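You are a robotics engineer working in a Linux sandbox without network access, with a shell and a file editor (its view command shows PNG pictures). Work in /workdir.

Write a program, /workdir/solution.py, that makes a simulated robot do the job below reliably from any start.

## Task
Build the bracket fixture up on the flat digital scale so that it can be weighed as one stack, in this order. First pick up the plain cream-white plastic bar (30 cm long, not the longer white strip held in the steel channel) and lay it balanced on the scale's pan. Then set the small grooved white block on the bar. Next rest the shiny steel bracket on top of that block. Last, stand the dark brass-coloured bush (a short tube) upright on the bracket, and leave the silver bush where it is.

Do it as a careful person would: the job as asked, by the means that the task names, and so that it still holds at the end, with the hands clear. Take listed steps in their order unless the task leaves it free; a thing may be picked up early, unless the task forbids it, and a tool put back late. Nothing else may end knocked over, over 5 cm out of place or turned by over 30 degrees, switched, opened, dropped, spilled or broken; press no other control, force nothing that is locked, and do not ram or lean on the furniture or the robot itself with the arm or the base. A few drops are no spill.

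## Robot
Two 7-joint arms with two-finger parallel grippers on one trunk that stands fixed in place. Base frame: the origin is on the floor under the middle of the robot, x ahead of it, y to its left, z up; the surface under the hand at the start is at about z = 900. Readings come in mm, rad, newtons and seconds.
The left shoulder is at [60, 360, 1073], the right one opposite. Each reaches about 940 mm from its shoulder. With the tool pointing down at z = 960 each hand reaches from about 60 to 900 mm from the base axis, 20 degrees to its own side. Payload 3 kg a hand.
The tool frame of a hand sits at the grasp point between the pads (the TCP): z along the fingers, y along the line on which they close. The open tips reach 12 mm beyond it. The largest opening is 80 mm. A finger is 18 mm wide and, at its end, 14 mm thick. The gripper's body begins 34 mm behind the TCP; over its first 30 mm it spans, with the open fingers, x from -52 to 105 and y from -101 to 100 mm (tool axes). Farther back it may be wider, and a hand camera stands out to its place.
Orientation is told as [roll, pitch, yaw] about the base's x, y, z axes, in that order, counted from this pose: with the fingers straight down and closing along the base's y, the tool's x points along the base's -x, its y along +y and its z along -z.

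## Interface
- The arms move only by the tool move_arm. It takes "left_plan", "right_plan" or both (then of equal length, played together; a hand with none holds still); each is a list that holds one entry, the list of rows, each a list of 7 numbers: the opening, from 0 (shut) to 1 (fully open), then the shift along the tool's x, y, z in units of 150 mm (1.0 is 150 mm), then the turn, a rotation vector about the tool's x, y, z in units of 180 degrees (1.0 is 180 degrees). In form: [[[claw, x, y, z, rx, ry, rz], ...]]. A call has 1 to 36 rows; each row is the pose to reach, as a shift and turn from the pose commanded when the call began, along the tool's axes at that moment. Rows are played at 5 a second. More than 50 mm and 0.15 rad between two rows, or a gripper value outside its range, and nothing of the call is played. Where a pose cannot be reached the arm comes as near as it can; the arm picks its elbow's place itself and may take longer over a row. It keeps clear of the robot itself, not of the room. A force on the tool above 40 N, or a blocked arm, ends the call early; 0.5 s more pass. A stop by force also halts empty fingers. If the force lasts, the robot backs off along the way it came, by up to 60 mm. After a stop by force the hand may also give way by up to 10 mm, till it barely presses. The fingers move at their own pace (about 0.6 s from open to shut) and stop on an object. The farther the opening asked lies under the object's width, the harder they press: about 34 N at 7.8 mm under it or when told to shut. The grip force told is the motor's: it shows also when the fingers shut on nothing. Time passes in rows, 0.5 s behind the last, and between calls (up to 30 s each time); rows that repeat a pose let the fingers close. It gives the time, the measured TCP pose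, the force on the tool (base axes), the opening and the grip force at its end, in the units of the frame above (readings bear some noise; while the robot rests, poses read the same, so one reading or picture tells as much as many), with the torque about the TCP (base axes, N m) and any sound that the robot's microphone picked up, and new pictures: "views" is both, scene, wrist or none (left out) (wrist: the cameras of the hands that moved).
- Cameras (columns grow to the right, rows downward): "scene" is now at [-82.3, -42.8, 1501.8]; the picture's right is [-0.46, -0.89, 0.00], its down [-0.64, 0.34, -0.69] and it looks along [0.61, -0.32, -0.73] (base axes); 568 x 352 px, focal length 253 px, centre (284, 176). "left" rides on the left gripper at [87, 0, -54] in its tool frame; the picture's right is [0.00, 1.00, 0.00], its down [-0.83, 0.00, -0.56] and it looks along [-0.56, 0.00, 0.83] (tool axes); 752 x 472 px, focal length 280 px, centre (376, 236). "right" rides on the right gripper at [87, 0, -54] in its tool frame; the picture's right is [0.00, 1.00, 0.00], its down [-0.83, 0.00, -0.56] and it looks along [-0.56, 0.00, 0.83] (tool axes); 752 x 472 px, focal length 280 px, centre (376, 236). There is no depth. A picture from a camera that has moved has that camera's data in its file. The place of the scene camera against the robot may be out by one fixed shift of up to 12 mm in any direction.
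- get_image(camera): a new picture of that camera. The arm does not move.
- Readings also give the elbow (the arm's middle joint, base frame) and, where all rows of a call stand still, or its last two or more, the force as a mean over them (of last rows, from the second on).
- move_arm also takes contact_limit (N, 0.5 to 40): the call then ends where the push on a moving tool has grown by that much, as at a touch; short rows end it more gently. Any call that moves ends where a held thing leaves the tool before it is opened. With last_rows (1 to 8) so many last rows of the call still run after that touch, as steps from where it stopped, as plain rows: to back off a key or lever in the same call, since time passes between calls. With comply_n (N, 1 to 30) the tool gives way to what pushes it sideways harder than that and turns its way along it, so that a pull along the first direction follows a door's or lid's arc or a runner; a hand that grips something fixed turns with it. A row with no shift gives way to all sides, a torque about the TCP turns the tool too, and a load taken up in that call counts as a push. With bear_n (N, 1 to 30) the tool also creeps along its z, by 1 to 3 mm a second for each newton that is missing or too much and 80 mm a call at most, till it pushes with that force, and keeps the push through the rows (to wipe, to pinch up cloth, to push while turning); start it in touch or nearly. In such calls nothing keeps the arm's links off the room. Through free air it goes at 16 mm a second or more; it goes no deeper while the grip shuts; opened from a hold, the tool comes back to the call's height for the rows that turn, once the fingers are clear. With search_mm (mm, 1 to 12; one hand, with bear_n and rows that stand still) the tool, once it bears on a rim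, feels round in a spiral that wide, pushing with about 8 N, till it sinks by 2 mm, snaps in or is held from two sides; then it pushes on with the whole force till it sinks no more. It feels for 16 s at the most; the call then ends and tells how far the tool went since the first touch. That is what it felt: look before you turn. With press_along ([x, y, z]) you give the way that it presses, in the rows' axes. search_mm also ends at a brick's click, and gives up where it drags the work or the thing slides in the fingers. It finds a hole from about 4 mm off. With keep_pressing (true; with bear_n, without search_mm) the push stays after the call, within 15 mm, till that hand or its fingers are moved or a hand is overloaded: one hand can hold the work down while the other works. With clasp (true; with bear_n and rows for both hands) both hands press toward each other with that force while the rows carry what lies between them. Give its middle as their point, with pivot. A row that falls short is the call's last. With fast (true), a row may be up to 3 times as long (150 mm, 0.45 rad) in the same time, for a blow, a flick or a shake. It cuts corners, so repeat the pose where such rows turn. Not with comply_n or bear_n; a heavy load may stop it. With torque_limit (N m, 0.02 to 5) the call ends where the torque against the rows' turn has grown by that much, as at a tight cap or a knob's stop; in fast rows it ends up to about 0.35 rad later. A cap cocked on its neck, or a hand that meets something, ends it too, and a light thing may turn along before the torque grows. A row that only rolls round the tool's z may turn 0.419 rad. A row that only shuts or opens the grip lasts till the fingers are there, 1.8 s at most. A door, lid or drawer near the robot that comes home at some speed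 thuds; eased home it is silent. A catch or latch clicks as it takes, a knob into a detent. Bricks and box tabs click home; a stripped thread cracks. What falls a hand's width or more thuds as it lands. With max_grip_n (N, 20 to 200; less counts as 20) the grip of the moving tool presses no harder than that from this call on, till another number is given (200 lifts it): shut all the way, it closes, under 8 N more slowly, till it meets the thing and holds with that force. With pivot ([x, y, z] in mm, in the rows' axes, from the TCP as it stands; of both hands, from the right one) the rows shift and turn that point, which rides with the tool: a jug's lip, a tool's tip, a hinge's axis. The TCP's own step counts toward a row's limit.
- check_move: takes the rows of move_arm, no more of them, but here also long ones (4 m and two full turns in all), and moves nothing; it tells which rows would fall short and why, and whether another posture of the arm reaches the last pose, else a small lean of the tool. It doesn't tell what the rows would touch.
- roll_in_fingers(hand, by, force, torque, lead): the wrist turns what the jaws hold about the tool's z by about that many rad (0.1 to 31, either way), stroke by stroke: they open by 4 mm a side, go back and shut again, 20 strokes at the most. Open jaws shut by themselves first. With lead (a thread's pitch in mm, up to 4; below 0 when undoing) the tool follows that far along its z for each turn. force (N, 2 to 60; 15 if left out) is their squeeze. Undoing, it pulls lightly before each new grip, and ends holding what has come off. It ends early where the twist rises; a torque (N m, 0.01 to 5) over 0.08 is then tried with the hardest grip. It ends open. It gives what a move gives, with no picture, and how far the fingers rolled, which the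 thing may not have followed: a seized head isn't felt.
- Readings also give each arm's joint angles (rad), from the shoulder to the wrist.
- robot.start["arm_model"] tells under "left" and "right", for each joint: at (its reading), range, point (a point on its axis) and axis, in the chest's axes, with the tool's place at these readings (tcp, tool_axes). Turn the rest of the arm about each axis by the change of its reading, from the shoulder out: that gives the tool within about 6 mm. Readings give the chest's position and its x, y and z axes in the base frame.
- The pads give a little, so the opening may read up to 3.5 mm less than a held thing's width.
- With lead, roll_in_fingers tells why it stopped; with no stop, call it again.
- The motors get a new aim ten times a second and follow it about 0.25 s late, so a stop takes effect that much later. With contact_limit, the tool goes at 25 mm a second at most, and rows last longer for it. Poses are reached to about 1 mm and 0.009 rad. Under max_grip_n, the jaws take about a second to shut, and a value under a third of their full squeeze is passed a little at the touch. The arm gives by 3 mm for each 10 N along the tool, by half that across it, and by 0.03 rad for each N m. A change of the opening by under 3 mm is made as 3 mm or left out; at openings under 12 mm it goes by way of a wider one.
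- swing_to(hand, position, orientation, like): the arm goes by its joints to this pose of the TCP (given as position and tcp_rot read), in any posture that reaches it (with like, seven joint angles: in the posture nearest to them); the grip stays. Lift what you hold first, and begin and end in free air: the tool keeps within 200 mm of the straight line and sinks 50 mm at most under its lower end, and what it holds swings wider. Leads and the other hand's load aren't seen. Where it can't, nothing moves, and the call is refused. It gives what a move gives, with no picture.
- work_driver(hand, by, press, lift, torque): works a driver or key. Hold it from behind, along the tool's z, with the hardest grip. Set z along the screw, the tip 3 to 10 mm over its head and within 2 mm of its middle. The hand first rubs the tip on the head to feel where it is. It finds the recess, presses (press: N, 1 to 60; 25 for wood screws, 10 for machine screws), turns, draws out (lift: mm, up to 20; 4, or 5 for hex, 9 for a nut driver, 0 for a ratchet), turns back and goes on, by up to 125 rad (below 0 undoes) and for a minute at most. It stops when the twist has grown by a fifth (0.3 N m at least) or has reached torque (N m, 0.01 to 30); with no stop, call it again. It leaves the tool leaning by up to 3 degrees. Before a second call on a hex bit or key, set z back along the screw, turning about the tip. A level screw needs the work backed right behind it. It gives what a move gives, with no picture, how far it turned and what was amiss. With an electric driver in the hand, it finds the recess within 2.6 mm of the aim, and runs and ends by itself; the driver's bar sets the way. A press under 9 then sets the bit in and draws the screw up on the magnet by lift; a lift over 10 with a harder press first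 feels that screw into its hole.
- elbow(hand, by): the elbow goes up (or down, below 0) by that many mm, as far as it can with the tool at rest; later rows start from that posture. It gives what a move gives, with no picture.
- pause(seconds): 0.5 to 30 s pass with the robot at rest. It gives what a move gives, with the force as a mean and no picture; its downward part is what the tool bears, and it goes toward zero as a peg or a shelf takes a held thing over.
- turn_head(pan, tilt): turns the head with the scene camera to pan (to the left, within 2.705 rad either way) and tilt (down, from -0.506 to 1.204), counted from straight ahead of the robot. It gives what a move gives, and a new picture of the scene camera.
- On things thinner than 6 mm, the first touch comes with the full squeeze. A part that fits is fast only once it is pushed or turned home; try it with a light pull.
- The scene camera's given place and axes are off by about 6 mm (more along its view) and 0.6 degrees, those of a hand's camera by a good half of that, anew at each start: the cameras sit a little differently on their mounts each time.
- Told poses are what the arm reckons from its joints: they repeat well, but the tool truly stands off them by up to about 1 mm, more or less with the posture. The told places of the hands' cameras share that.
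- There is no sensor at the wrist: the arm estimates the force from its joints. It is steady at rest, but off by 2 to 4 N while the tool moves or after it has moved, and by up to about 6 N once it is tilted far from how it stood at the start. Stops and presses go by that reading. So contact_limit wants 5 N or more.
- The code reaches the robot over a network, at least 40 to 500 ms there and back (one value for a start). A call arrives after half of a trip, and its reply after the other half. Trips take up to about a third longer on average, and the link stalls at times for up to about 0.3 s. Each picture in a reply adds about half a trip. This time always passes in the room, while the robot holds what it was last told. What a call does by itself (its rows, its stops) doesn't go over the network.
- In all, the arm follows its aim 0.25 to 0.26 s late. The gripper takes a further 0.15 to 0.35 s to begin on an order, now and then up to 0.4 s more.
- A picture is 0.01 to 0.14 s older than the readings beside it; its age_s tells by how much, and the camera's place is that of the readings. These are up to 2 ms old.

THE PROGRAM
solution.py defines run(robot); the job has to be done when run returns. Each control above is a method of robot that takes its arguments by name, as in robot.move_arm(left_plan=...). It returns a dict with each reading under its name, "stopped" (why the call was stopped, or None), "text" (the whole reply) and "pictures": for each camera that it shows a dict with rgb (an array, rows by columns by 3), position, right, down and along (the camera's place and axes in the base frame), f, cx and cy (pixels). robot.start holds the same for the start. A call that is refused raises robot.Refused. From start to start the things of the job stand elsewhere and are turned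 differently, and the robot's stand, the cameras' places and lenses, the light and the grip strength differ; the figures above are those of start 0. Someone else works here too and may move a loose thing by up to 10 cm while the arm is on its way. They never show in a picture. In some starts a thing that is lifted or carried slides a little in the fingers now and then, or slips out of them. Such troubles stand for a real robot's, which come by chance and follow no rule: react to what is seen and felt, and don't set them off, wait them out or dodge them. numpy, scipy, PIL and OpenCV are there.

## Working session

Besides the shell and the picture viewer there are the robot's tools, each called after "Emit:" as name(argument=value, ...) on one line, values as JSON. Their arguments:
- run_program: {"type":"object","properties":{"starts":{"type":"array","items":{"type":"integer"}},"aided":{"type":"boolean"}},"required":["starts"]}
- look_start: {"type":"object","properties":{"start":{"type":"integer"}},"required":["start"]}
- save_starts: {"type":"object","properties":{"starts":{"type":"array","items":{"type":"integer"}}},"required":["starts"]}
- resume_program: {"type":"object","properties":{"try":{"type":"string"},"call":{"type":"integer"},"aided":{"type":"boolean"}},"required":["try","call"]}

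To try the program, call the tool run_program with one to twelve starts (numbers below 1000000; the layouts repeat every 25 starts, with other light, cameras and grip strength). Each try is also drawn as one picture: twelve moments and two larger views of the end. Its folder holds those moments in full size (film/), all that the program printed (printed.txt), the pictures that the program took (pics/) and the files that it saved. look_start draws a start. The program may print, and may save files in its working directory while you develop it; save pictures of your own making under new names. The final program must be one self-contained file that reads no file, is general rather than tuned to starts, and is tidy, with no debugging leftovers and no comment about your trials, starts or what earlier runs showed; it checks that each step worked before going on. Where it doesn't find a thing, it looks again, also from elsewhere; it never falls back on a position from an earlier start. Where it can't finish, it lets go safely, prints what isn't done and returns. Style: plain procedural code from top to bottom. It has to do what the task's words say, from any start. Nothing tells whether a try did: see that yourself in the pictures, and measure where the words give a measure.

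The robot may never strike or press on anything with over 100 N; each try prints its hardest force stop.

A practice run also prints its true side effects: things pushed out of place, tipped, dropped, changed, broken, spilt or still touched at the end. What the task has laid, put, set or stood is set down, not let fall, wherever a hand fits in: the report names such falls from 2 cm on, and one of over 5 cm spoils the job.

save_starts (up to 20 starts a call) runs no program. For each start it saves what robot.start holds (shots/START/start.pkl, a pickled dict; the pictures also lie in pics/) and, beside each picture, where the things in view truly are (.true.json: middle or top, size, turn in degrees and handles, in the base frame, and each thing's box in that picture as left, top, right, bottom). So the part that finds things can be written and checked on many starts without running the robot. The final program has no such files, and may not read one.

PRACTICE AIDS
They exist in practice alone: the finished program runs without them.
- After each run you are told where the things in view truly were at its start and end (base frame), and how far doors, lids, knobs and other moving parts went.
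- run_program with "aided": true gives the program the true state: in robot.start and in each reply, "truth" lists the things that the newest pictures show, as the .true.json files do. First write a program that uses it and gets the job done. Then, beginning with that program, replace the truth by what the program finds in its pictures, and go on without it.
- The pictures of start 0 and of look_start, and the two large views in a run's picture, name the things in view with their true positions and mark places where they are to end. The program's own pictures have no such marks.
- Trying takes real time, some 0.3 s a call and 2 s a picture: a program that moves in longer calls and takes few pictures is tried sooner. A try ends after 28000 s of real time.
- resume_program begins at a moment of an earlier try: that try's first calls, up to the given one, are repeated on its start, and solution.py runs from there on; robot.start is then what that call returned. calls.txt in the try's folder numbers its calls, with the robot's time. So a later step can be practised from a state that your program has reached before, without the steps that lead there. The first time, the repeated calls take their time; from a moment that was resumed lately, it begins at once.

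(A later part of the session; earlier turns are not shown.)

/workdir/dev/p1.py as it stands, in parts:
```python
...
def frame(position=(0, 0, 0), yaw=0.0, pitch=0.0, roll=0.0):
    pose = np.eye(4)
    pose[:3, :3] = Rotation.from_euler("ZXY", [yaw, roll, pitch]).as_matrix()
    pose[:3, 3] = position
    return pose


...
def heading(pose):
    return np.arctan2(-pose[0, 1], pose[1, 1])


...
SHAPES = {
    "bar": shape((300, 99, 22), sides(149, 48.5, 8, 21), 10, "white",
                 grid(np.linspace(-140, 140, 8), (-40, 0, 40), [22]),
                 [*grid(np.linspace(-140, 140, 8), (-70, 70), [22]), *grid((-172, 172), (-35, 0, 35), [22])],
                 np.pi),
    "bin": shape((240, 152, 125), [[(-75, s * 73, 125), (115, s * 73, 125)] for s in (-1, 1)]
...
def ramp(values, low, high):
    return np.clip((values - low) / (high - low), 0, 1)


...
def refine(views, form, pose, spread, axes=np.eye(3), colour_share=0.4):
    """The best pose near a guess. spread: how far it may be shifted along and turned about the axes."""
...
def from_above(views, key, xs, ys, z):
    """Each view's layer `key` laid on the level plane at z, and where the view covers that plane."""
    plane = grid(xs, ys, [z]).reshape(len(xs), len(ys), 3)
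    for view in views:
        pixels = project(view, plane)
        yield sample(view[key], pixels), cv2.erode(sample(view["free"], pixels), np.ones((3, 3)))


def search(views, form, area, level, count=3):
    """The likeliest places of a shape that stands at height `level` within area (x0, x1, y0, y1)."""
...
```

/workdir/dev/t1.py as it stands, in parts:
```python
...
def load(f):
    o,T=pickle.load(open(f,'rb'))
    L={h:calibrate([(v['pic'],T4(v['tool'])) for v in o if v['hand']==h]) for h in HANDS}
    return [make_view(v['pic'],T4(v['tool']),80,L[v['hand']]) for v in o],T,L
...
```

View /workdir/pics/s5.png

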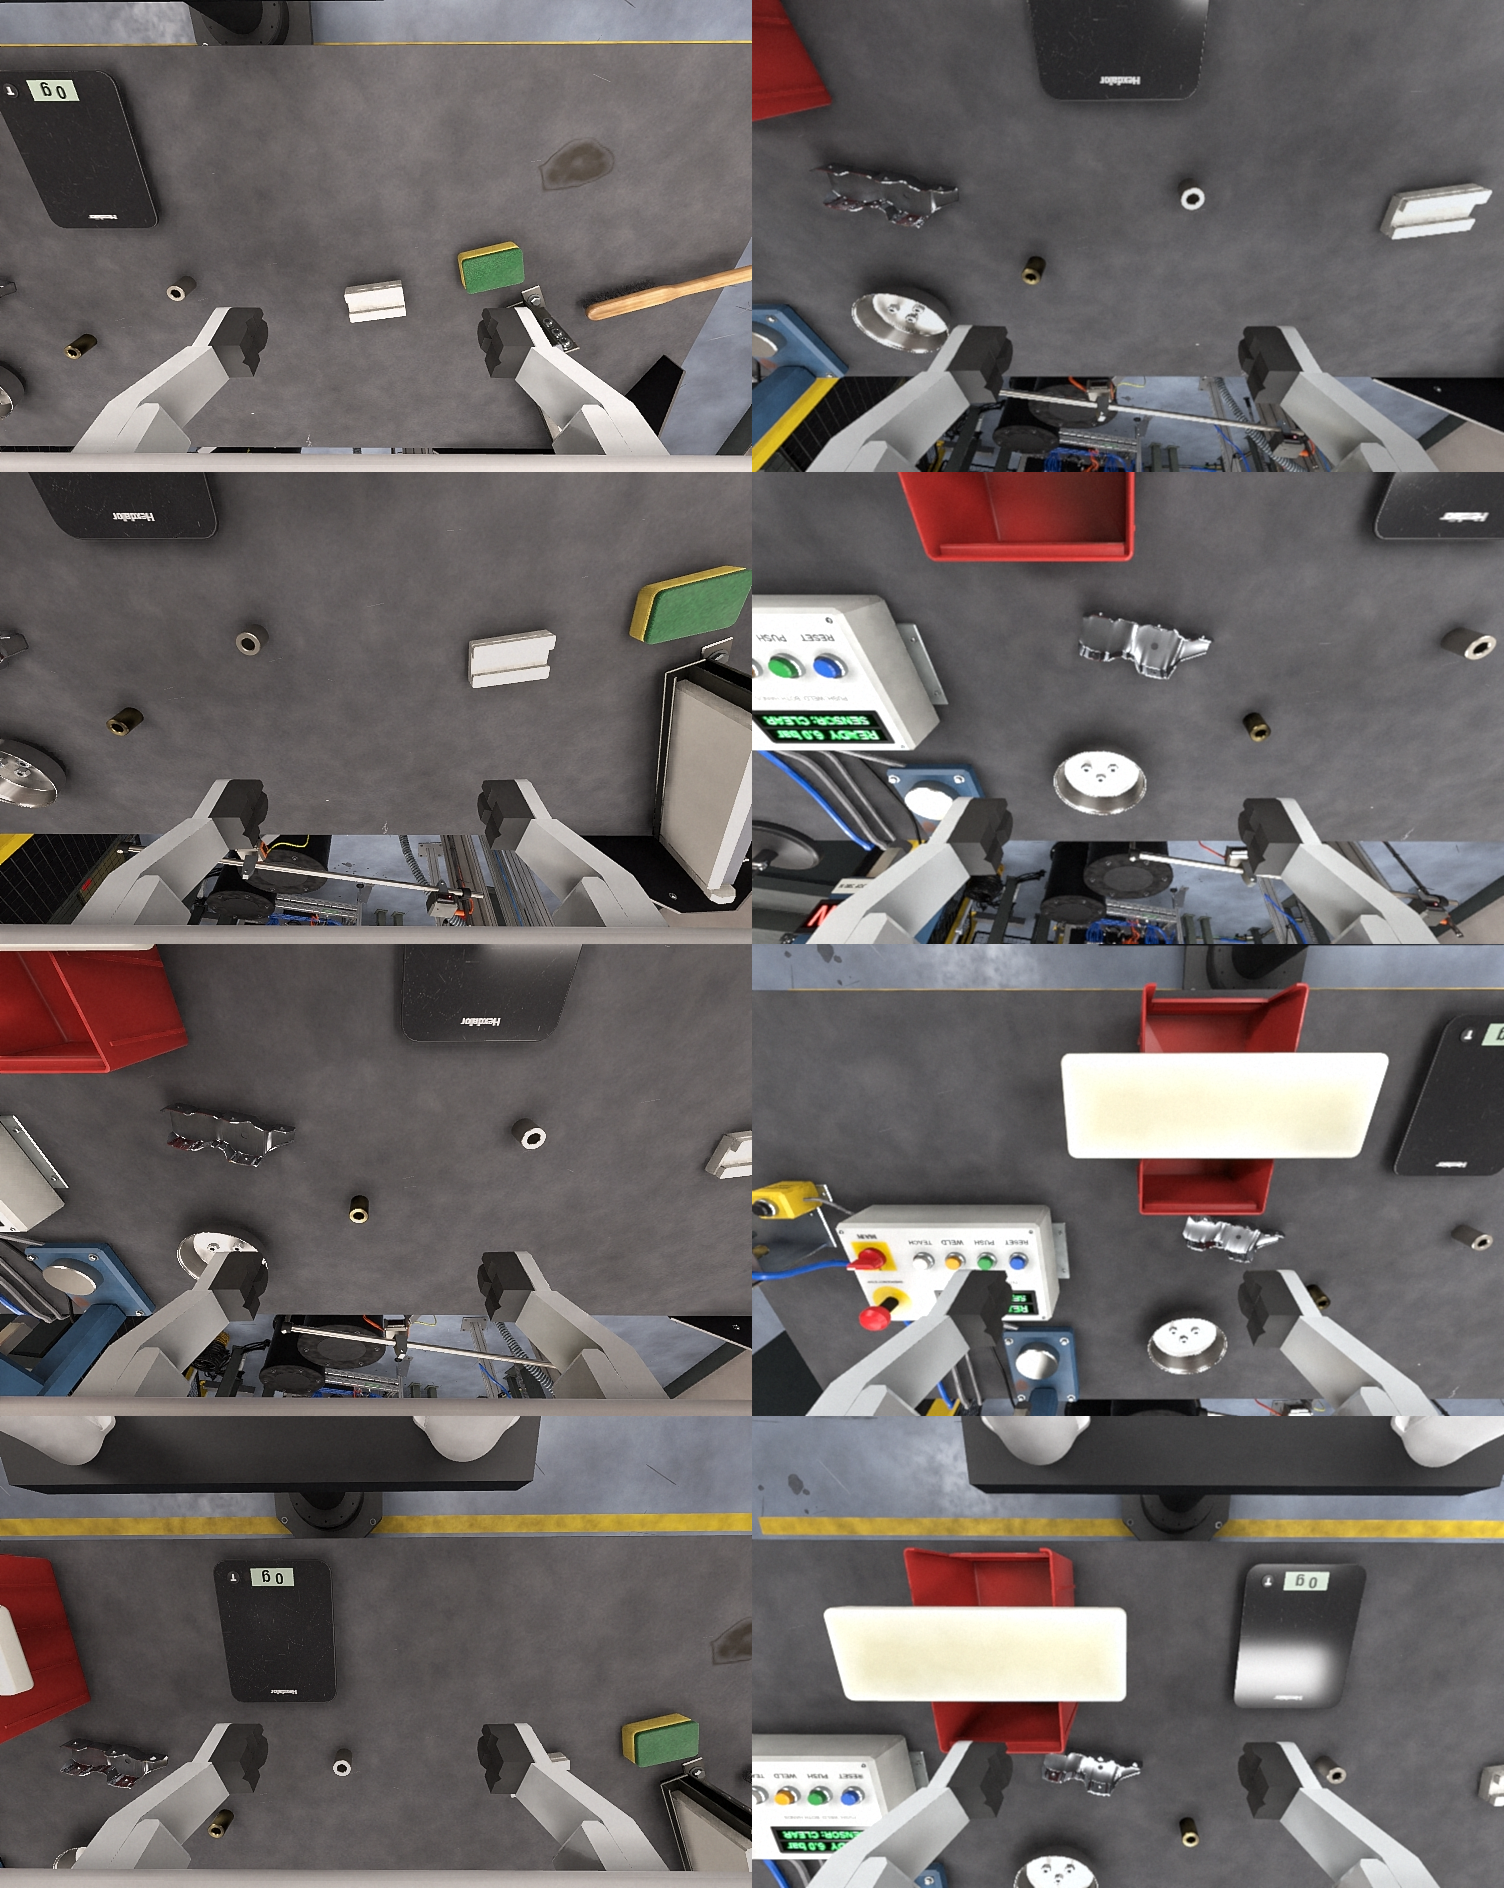

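```bash
cd /workdir && cat > dev/t2.py <<'E'
import sys; sys.argv=['x']
__name__='x'
exec(open('dev/t1.py').read())
for s in (5,1,7,9,14):
    V,T,L=load(f'runs/008_start{s}/survey.pkl')
    F=SHAPES['bracket']; t=T['steel bracket']
    tp=frame((*t['centre'][:2],900),np.radians(t['yaw']))
    r=refine(V,F,tp,[3,3,0,0,0,.04]); print(s,'true',np.round(r[0][:2,3]-tp[:2,3],1),round(r[1],2))
    for p in search(V,F,(250,980,-560,620),900,12):
        q,e,c=refine(V,F,p,[3,3,0,0,0,.04]); print('   ',np.round(q[:2,3]),round(np.degrees(heading(q))),round(e,2),end=';')
    print()
E
python3 dev/t2.py
```

```text
5 true [4.1 1.9] 0.31
    [256. -20.] 93 0.2;    [256.  20.] 93 0.2;    [256. 102.] 93 0.2;    [ 257. -258.] 95 0.2;    [ 256. -136.] 93 0.19;    [257. 163.] 93 0.19;    [257. -80.] 93 0.18;    [257. -80.] 93 0.18;    [ 257. -184.] 93 0.18;    [256. 201.] 94 0.17;    [ 650. -257.] 76 0.31;    [256. 251.] 93 0.16;
1 true [1.2 0.9] 0.3
    [710. 441.] 53 0.15;    [ 674. -327.] 69 0.3;    [ 710. -524.] -176 0.2;    [680. 409.] -134 0.14;    [694. 433.] -119 0.13;    [341. -43.] -101 0.14;    [368. -50.] -108 0.15;    [ 757. -524.] 159 0.13;    [ 381. -320.] -87 0.18;    [390. -82.] -86 0.15;    [ 327. -270.] 94 0.18;    [ 746. -496.] 4 0.14;
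7 true [4.1 1. ] 0.33
    [ 709. -267.] 81 0.33;    [802. 198.] -34 0.24;    [764. 231.] 147 0.22;    [ 650. -555.] -100 0.2;    [ 713. -474.] -177 0.22;    [ 657. -554.] 89 0.19;    [372. -48.] -108 0.15;    [393. -53.] -86 0.16;    [248. -21.] -86 0.14;    [ 900. -541.] 79 0.29;    [ 750. -446.] 4 0.16;    [ 762. -475.] 158 0.15;
9 true [-5.5  2.3] 0.4
    [900. -75.] -120 0.4;    [575. 324.] 0 0.19;    [250. -25.] 93 0.16;    [520. 338.] 174 0.2;    [249.  23.] 94 0.15;    [250. -54.] 94 0.15;    [253. 326.] 92 0.14;    [252. -89.] 93 0.16;    [ 251. -258.] 95 0.15;    [251. 279.] 90 0.14;    [ 251. -121.] 93 0.16;    [252.  91.] 90 0.16;
14 true [ 3.9 -0.7] 0.37
    [867. 174.] 76 0.37;    [ 811. -499.] 0 0.29;    [ 802. -532.] -177 0.29;    [ 834. -532.] -177 0.29;    [ 874. -502.] 5 0.26;    [ 851. -529.] 178 0.26;    [ 788. -447.] -176 0.25;    [ 657. -443.] -88 0.23;    [ 788. -447.] -176 0.25;    [ 792. -541.] 6 0.27;    [ 829. -416.] 1 0.22;    [593. 432.] 5 0.2;
```

```bash
cd /workdir && cat > dev/t3.py <<'E'
import sys; sys.argv=['x']
__name__='x'
exec(open('dev/t1.py').read())
ims=[]
for s in (0,1,5,7,9,11,14,15,19,20,21,24):
    V,T,L=load(f'runs/008_start{s}/survey.pkl')
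    xs,ys=np.arange(200,1100,5.),np.arange(-800,900,5.)
    for v in V:
        g=v['grey']; gx,gy=(cv2.Sobel(g,cv2.CV_32F,d,1-d,scale=1/8) for d in (1,0))
        v['busy']=ramp(cv2.GaussianBlur(np.hypot(gx,gy),(0,0),2.5),0.015,0.035)
        rgb=cv2.GaussianBlur(v['rgb'],(0,0),1.5); light=rgb.mean(2)
        v['odd']=np.maximum.reduce([v['busy'],ramp(np.abs(np.log(light+1e-3)),0.45,0.65),ramp(np.ptp(rgb,axis=2)/(light+.1),0.15,0.25)])
    A=list(from_above(V,'odd',xs,ys,905.)); seen=sum(f for o,f in A); plain=sum((1-o)*f for o,f in A)
    B=list(from_above(V,'rgb',xs,ys,900.)); rgb=sum(o*f[...,None] for o,f in B)/(seen[...,None]+1e-3)
    im=np.hstack([np.clip(rgb*80,0,255),np.dstack([255*(plain/(seen+1e-3)<0.25),255*(1-plain/(seen+1e-3)),np.clip(seen*50,0,255)])]).astype(np.uint8)
    im=np.ascontiguousarray(im[::-1,::-1]); cv2.putText(im,str(s),(5,15),0,.6,(255,255,0)); ims.append(im)
cv2.imwrite('pics/occ.png',cv2.resize(np.vstack([np.hstack(ims[i:i+2]) for i in range(0,12,2)])[...,::-1],None,fx=1.3,fy=1.3))
E
python3 dev/t3.py
```

```text
(no output)
```

View /workdir/pics/occ.png

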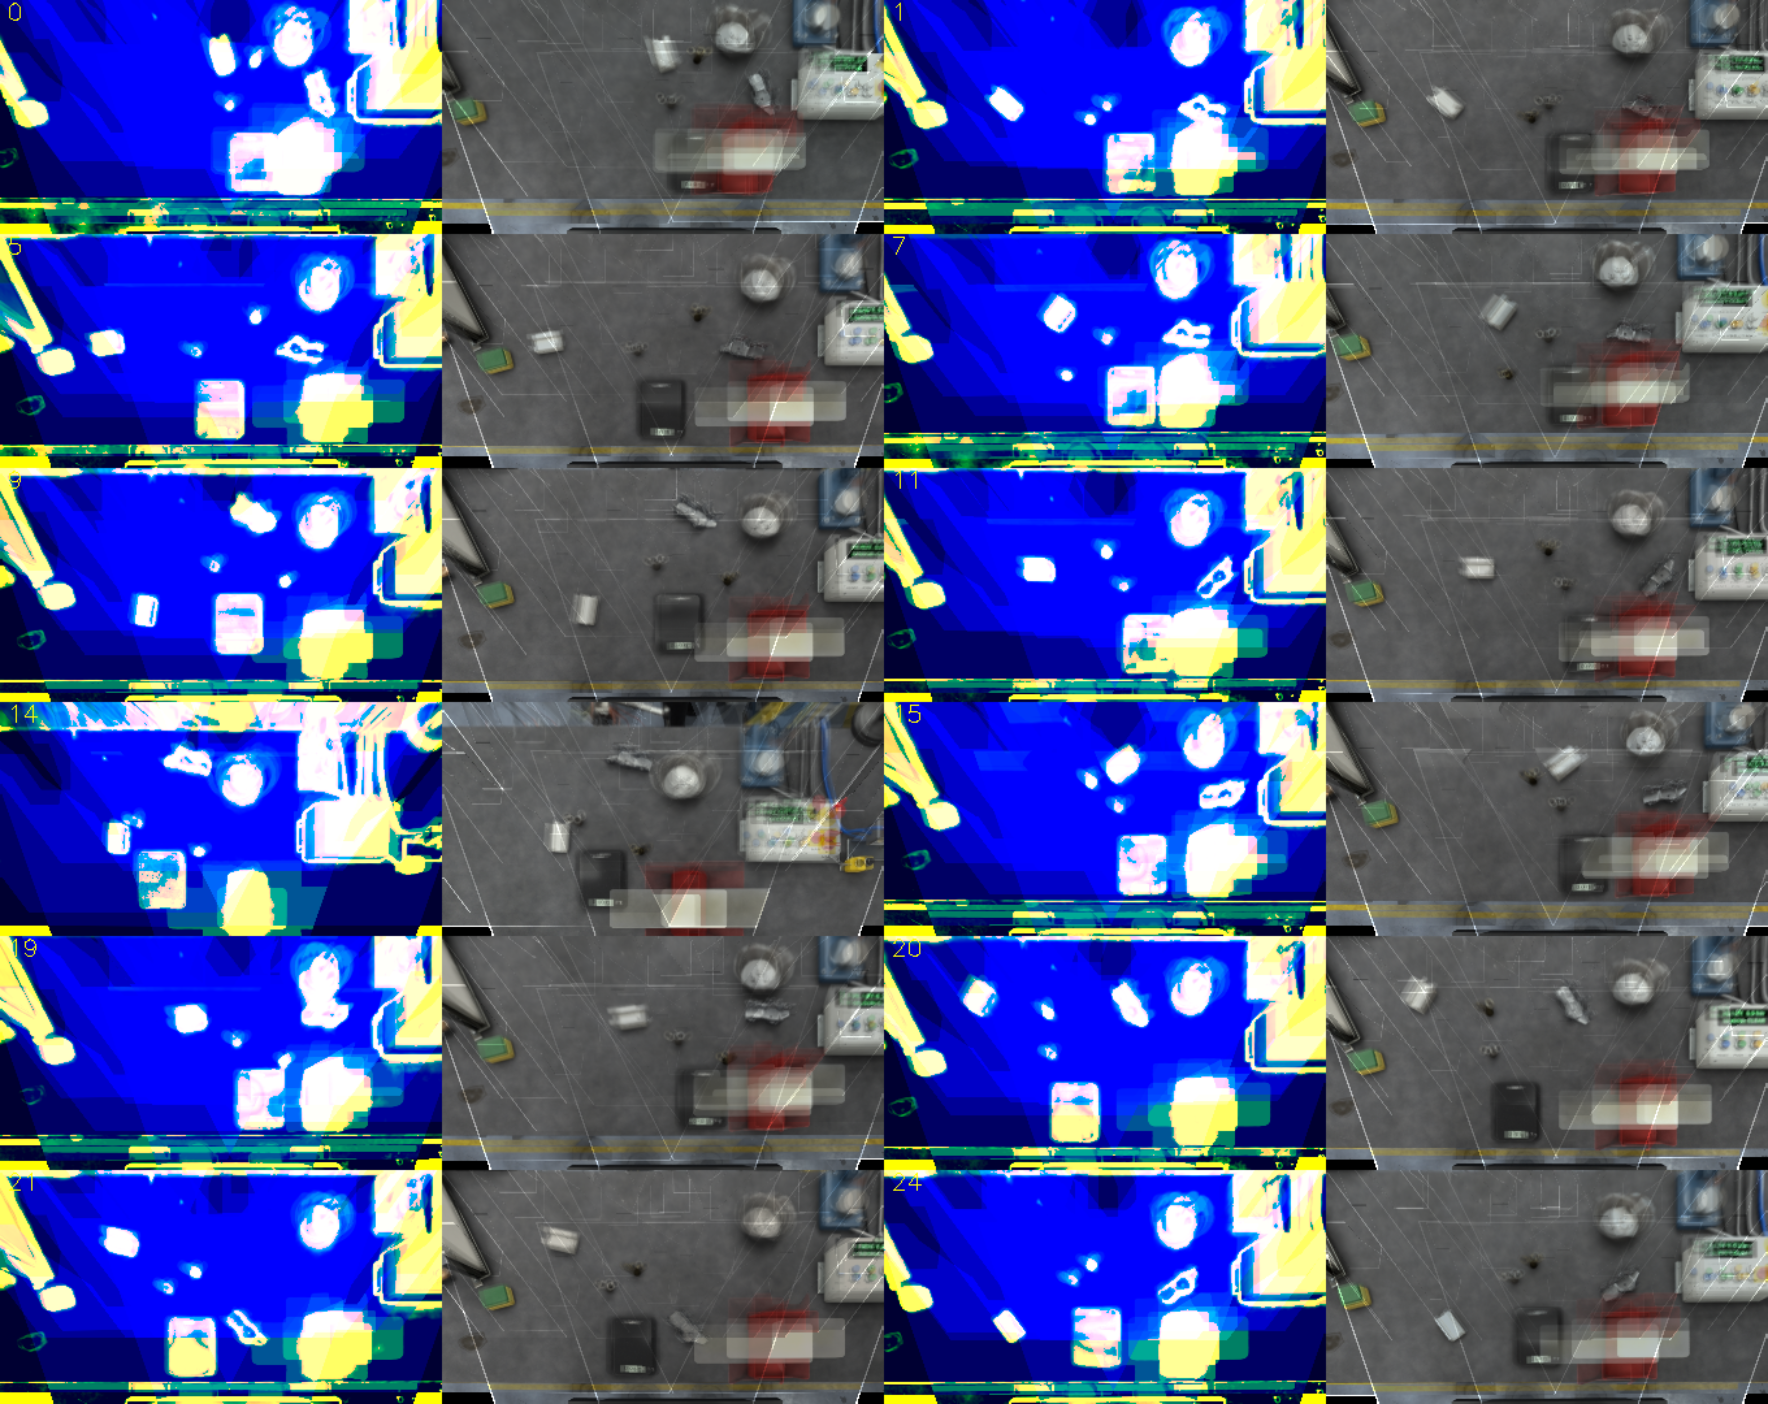

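```bash
cd /workdir && grep -h -i -E "short|reach|held thing|force on" runs/00[3-7]*/printed.txt | cut -c1-700 | head -30; ls runs/006_start3/pics | head -40; cat runs/006_start3/calls.txt | cut -c1-160 | head -30
```

```text
{'stopped': None, 'text': 'left hand would fall short: row 12, 13 (row 12: the arm would meet the other arm; short by 14.0 mm and 0.052 rad; no clear posture reaches the last pose from here; it does with the tool turned by [-0.262, 0.0, 0.0] rad about the base axes)', 'left hand would fall short': 'row 12, 13 (row 12: the arm would meet the other arm; short by 14.0 mm and 0.052 rad; no clear posture reaches the last pose from here; it does with the tool turned by [-0.262, 0.0, 0.0] rad about the base axes)', 'truth': [{'name': 'white bar', 'centre': [460.0, -250.0, 1036.0], 'size': [300.0, 22.0, 99.0], 'yaw': -90.0, 'tilt': 90, 'foot_top_z': [1025.0, 1047.0]}, {'name': 'parts scale pan', 'to
  ! left None [ 3.42510e+02  2.77560e+02  1.05607e+03 -3.70000e-01 -3.80000e-01] [ 347.7  295.1 1053.9] ['right hand out of reach, approached as far as the arm can: row 16 (row 16: the arm is stretched; short by 7.0 mm and 0.035 rad)']
  ! right None [ 6.33490e+02  1.64440e+02  1.05607e+03  2.77000e+00 -3.80000e-01] [ 626.2  139.7 1054.2] ['right hand out of reach, approached as far as the arm can: row 16 (row 16: the arm is stretched; short by 7.0 mm and 0.035 rad)']
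  ! left  [612.  -84.4 980.5] ['left hand out of reach, approached as far as the arm can: row 8 (row 8: the arm is stretched; short by 4.0 mm and 0.052 rad)']
  ! left  [597.4 -98.4 978.9] ['left hand out of reach, approached as far as the arm can: row 9 (row 9: the arm is stretched; short by 8.0 mm and 0.105 rad)']
  ! left stopped in row 5 (left hand): the held thing left the tool; the commanded pose is now the  [ 610.6  -76.8 1000.2] []
  ! left stopped in row 6 (left hand): the force on the tool changed by as much as was asked; the c [610.7 -76.8 943.7] []
  ! left stopped in row 13 (left hand): the force on the tool changed by as much as was asked; the  [601.7 -73.2 928.6] []
  ! left stopped in row 10 (left hand): the force on the tool changed by as much as was asked; the  [619.3 -82.1 937.5] []
  ! left stopped in row 13 (left hand): the force on the tool changed by as much as was asked; the  [590.5 -66.9 928.9] []
  ! left stopped in row 13 (left hand): the force on the tool changed by as much as was asked; the  [573.3 -57.5 928.7] []
  ! left stopped in row 13 (left hand): the force on the tool changed by as much as was asked; the  [551.2 -46.3 929.1] []
000_left.json
000_left.png
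000_right.json
000_right.png
000_scene.json
000_scene.png
002_left.json
002_left.png
002_right.json
002_right.png
004_left.json
004_left.png
004_right.json
004_right.png
008_left.json
008_left.png
008_right.json
008_right.png
008_scene.json
008_scene.png
010_left.json
010_left.png
010_right.json
010_right.png
010_scene.json
010_scene.png
1 3.2 s move_arm
2 5.3 s move_arm
3 8.7 s move_arm
4 11.1 s move_arm
5 13.5 s move_arm
6 14.8 s move_arm
7 16.0 s move_arm
8 17.6 s move_arm
9 22.4 s move_arm
10 27.1 s move_arm
11 31.8 s move_arm
12 35.6 s move_arm
```

```bash
cd /workdir && python3 -c "
import cv2,numpy as np
a=[cv2.imread(f'runs/006_start3/pics/{n}.png') for n in ('004_left','004_right','008_left','008_right')]
cv2.imwrite('pics/a.png',np.vstack([np.hstack(a[:2]),np.hstack(a[2:])]))"; cut -c1-250 runs/006_start3/printed.txt | head -30; python3 -c "
import pickle;d=pickle.load(open('shots/0/start.pkl','rb'));print([k for k in d]);print(d['arm_model']['left'])"
```

```text
above 13.5 [459.8, -73.9, 1115.7] [460.4, -425.5, 1116.1] [0.0, 0.7, 1.2] [1.6, -0.6, 0.3] [460.0, -250.0, 1036.0] [1025.0, 1047.0] -90.0
down 14.8 [459.5, -78.3, 1012.1] [459.7, -421.4, 1012.5] [0.7, -0.1, 2.2] [0.4, -0.6, 0.6] [460.0, -250.0, 1036.0] [1025.0, 1047.0] -90.0
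in 16.0 [459.7, -94.2, 1012.2] [459.9, -406.0, 1011.9] [0.4, 1.8, 1.7] [1.1, -1.9, -0.3] [460.0, -250.0, 1036.0] [1025.0, 1047.0] -90.0
lift 17.6 [460.1, -92.6, 1054.1] [460.0, -407.3, 1055.3] [0.8, 3.7, -4.2] [1.1, -5.6, -4.6] [461.0, -250.0, 1068.0] [1056.0, 1081.0] -90.0
carry 22.4 [487.9, 379.5, 1055.6] [488.8, 64.0, 1054.5] [-0.2, 5.8, -3.1] [1.2, -8.8, -3.5] [489.0, 222.0, 1067.0] [1056.0, 1079.0] -90.0
back 27.1 [460.5, -91.4, 1054.5] [460.6, -407.7, 1056.0] [0.5, 7.8, -2.9] [1.3, -8.3, -3.2] [461.0, -250.0, 1067.0] [1054.0, 1080.0] -90.0
carry 31.8 [488.1, 380.1, 1055.7] [489.0, 63.4, 1055.0] [0.2, 6.5, -2.1] [2.3, -9.8, -3.6] [489.0, 221.0, 1067.0] [1055.0, 1078.0] -90.0
  ! left None [ 3.42510e+02  2.77560e+02  1.05607e+03 -3.70000e-01 -3.80000e-01] [ 347.7  295.1 1053.9] ['right hand out of reach, approached as far as the arm can: row 16 (row 16: the arm is stretched; short by 7.0 mm and 0.035 rad)']
  ! right None [ 6.33490e+02  1.64440e+02  1.05607e+03  2.77000e+00 -3.80000e-01] [ 626.2  139.7 1054.2] ['right hand out of reach, approached as far as the arm can: row 16 (row 16: the arm is stretched; short by 7.0 mm and 0.035 rad)']
turn 35.6 [347.7, 295.1, 1053.9] [626.2, 139.7, 1054.2] [-7.0, 6.3, -4.5] [10.5, -6.9, -3.3] [488.0, 218.0, 1062.0] [1048.0, 1076.0] -29.0
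Traceback (most recent call last):
  File "solution.py", line 73, in run
    rep('turn',carry(p1,a+1.2,p1,a,20))
               ~~~~~^^^^^^^^^^^^^^^^^^
  File "solution.py", line 68, in carry
    return play({h:[np.array(e[h]) for e in E] for h in ('left','right')},**kw)
  File "solution.py", line 28, in play
    r=S['robot'].move_arm(**plan,views=views if a+20>=n else 'none',**kw); S['r']=r
Refused: row 1 steps farther than a row can; nothing moved
['stopped', 'text', 'time', 'left_position', 'left_tcp_rot', 'left_force', 'left_torque', 'left_grip_width', 'left_finger_force', 'left_joint angles', 'left_elbow', 'right_position', 'right_tcp_rot', 'right_force', 'right_torque', 'right_grip_width', 'right_finger_force', 'right_joint angles', 'right_elbow', 'chest position', 'chest axes', 'head pan, tilt', 'pictures', 'arm_model']
{'at': [0.37176, -0.2248, 0.14102, 1.74795, 0.03124, 1.61617, 0.51051], 'range': [[-2.86234, 2.86234], [-1.72788, 1.72788], [-2.86234, 2.86234], [0.10472, 3.03687], [-2.86234, 2.86234], [-0.57596, 3.12414], [-3.64774, 2.07694]], 'point': [[60.0, 360.0, 0.0], [60.0, 360.0, 0.0], [-5.6, 385.6, 308.0], [64.3, 345.9, 326.3], [394.5, 158.0, 426.1], [394.5, 158.0, 426.1], [471.3, 115.0, 319.1]], 'axis': [[0.0, 0.0, -1.0], [0.3632, 0.9317, 0.0], [0.2077, -0.081, -0.9748], [0.4872, 0.8727, 0.0313], [-0.8715, 0.4882, -0.0455], [0.4887, 0.8724, 0.0001], [-0.0002, 0.0, 1.0]], 'slides': [False, False, False, False, False, False, False], 'tcp': [471.3, 115.0, 219.1], 'tool_axes': [[-1.0, 0.0001, -0.0002], [0.0001, 1.0, 0.0], [0.0002, 0.0, -1.0]]}
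```

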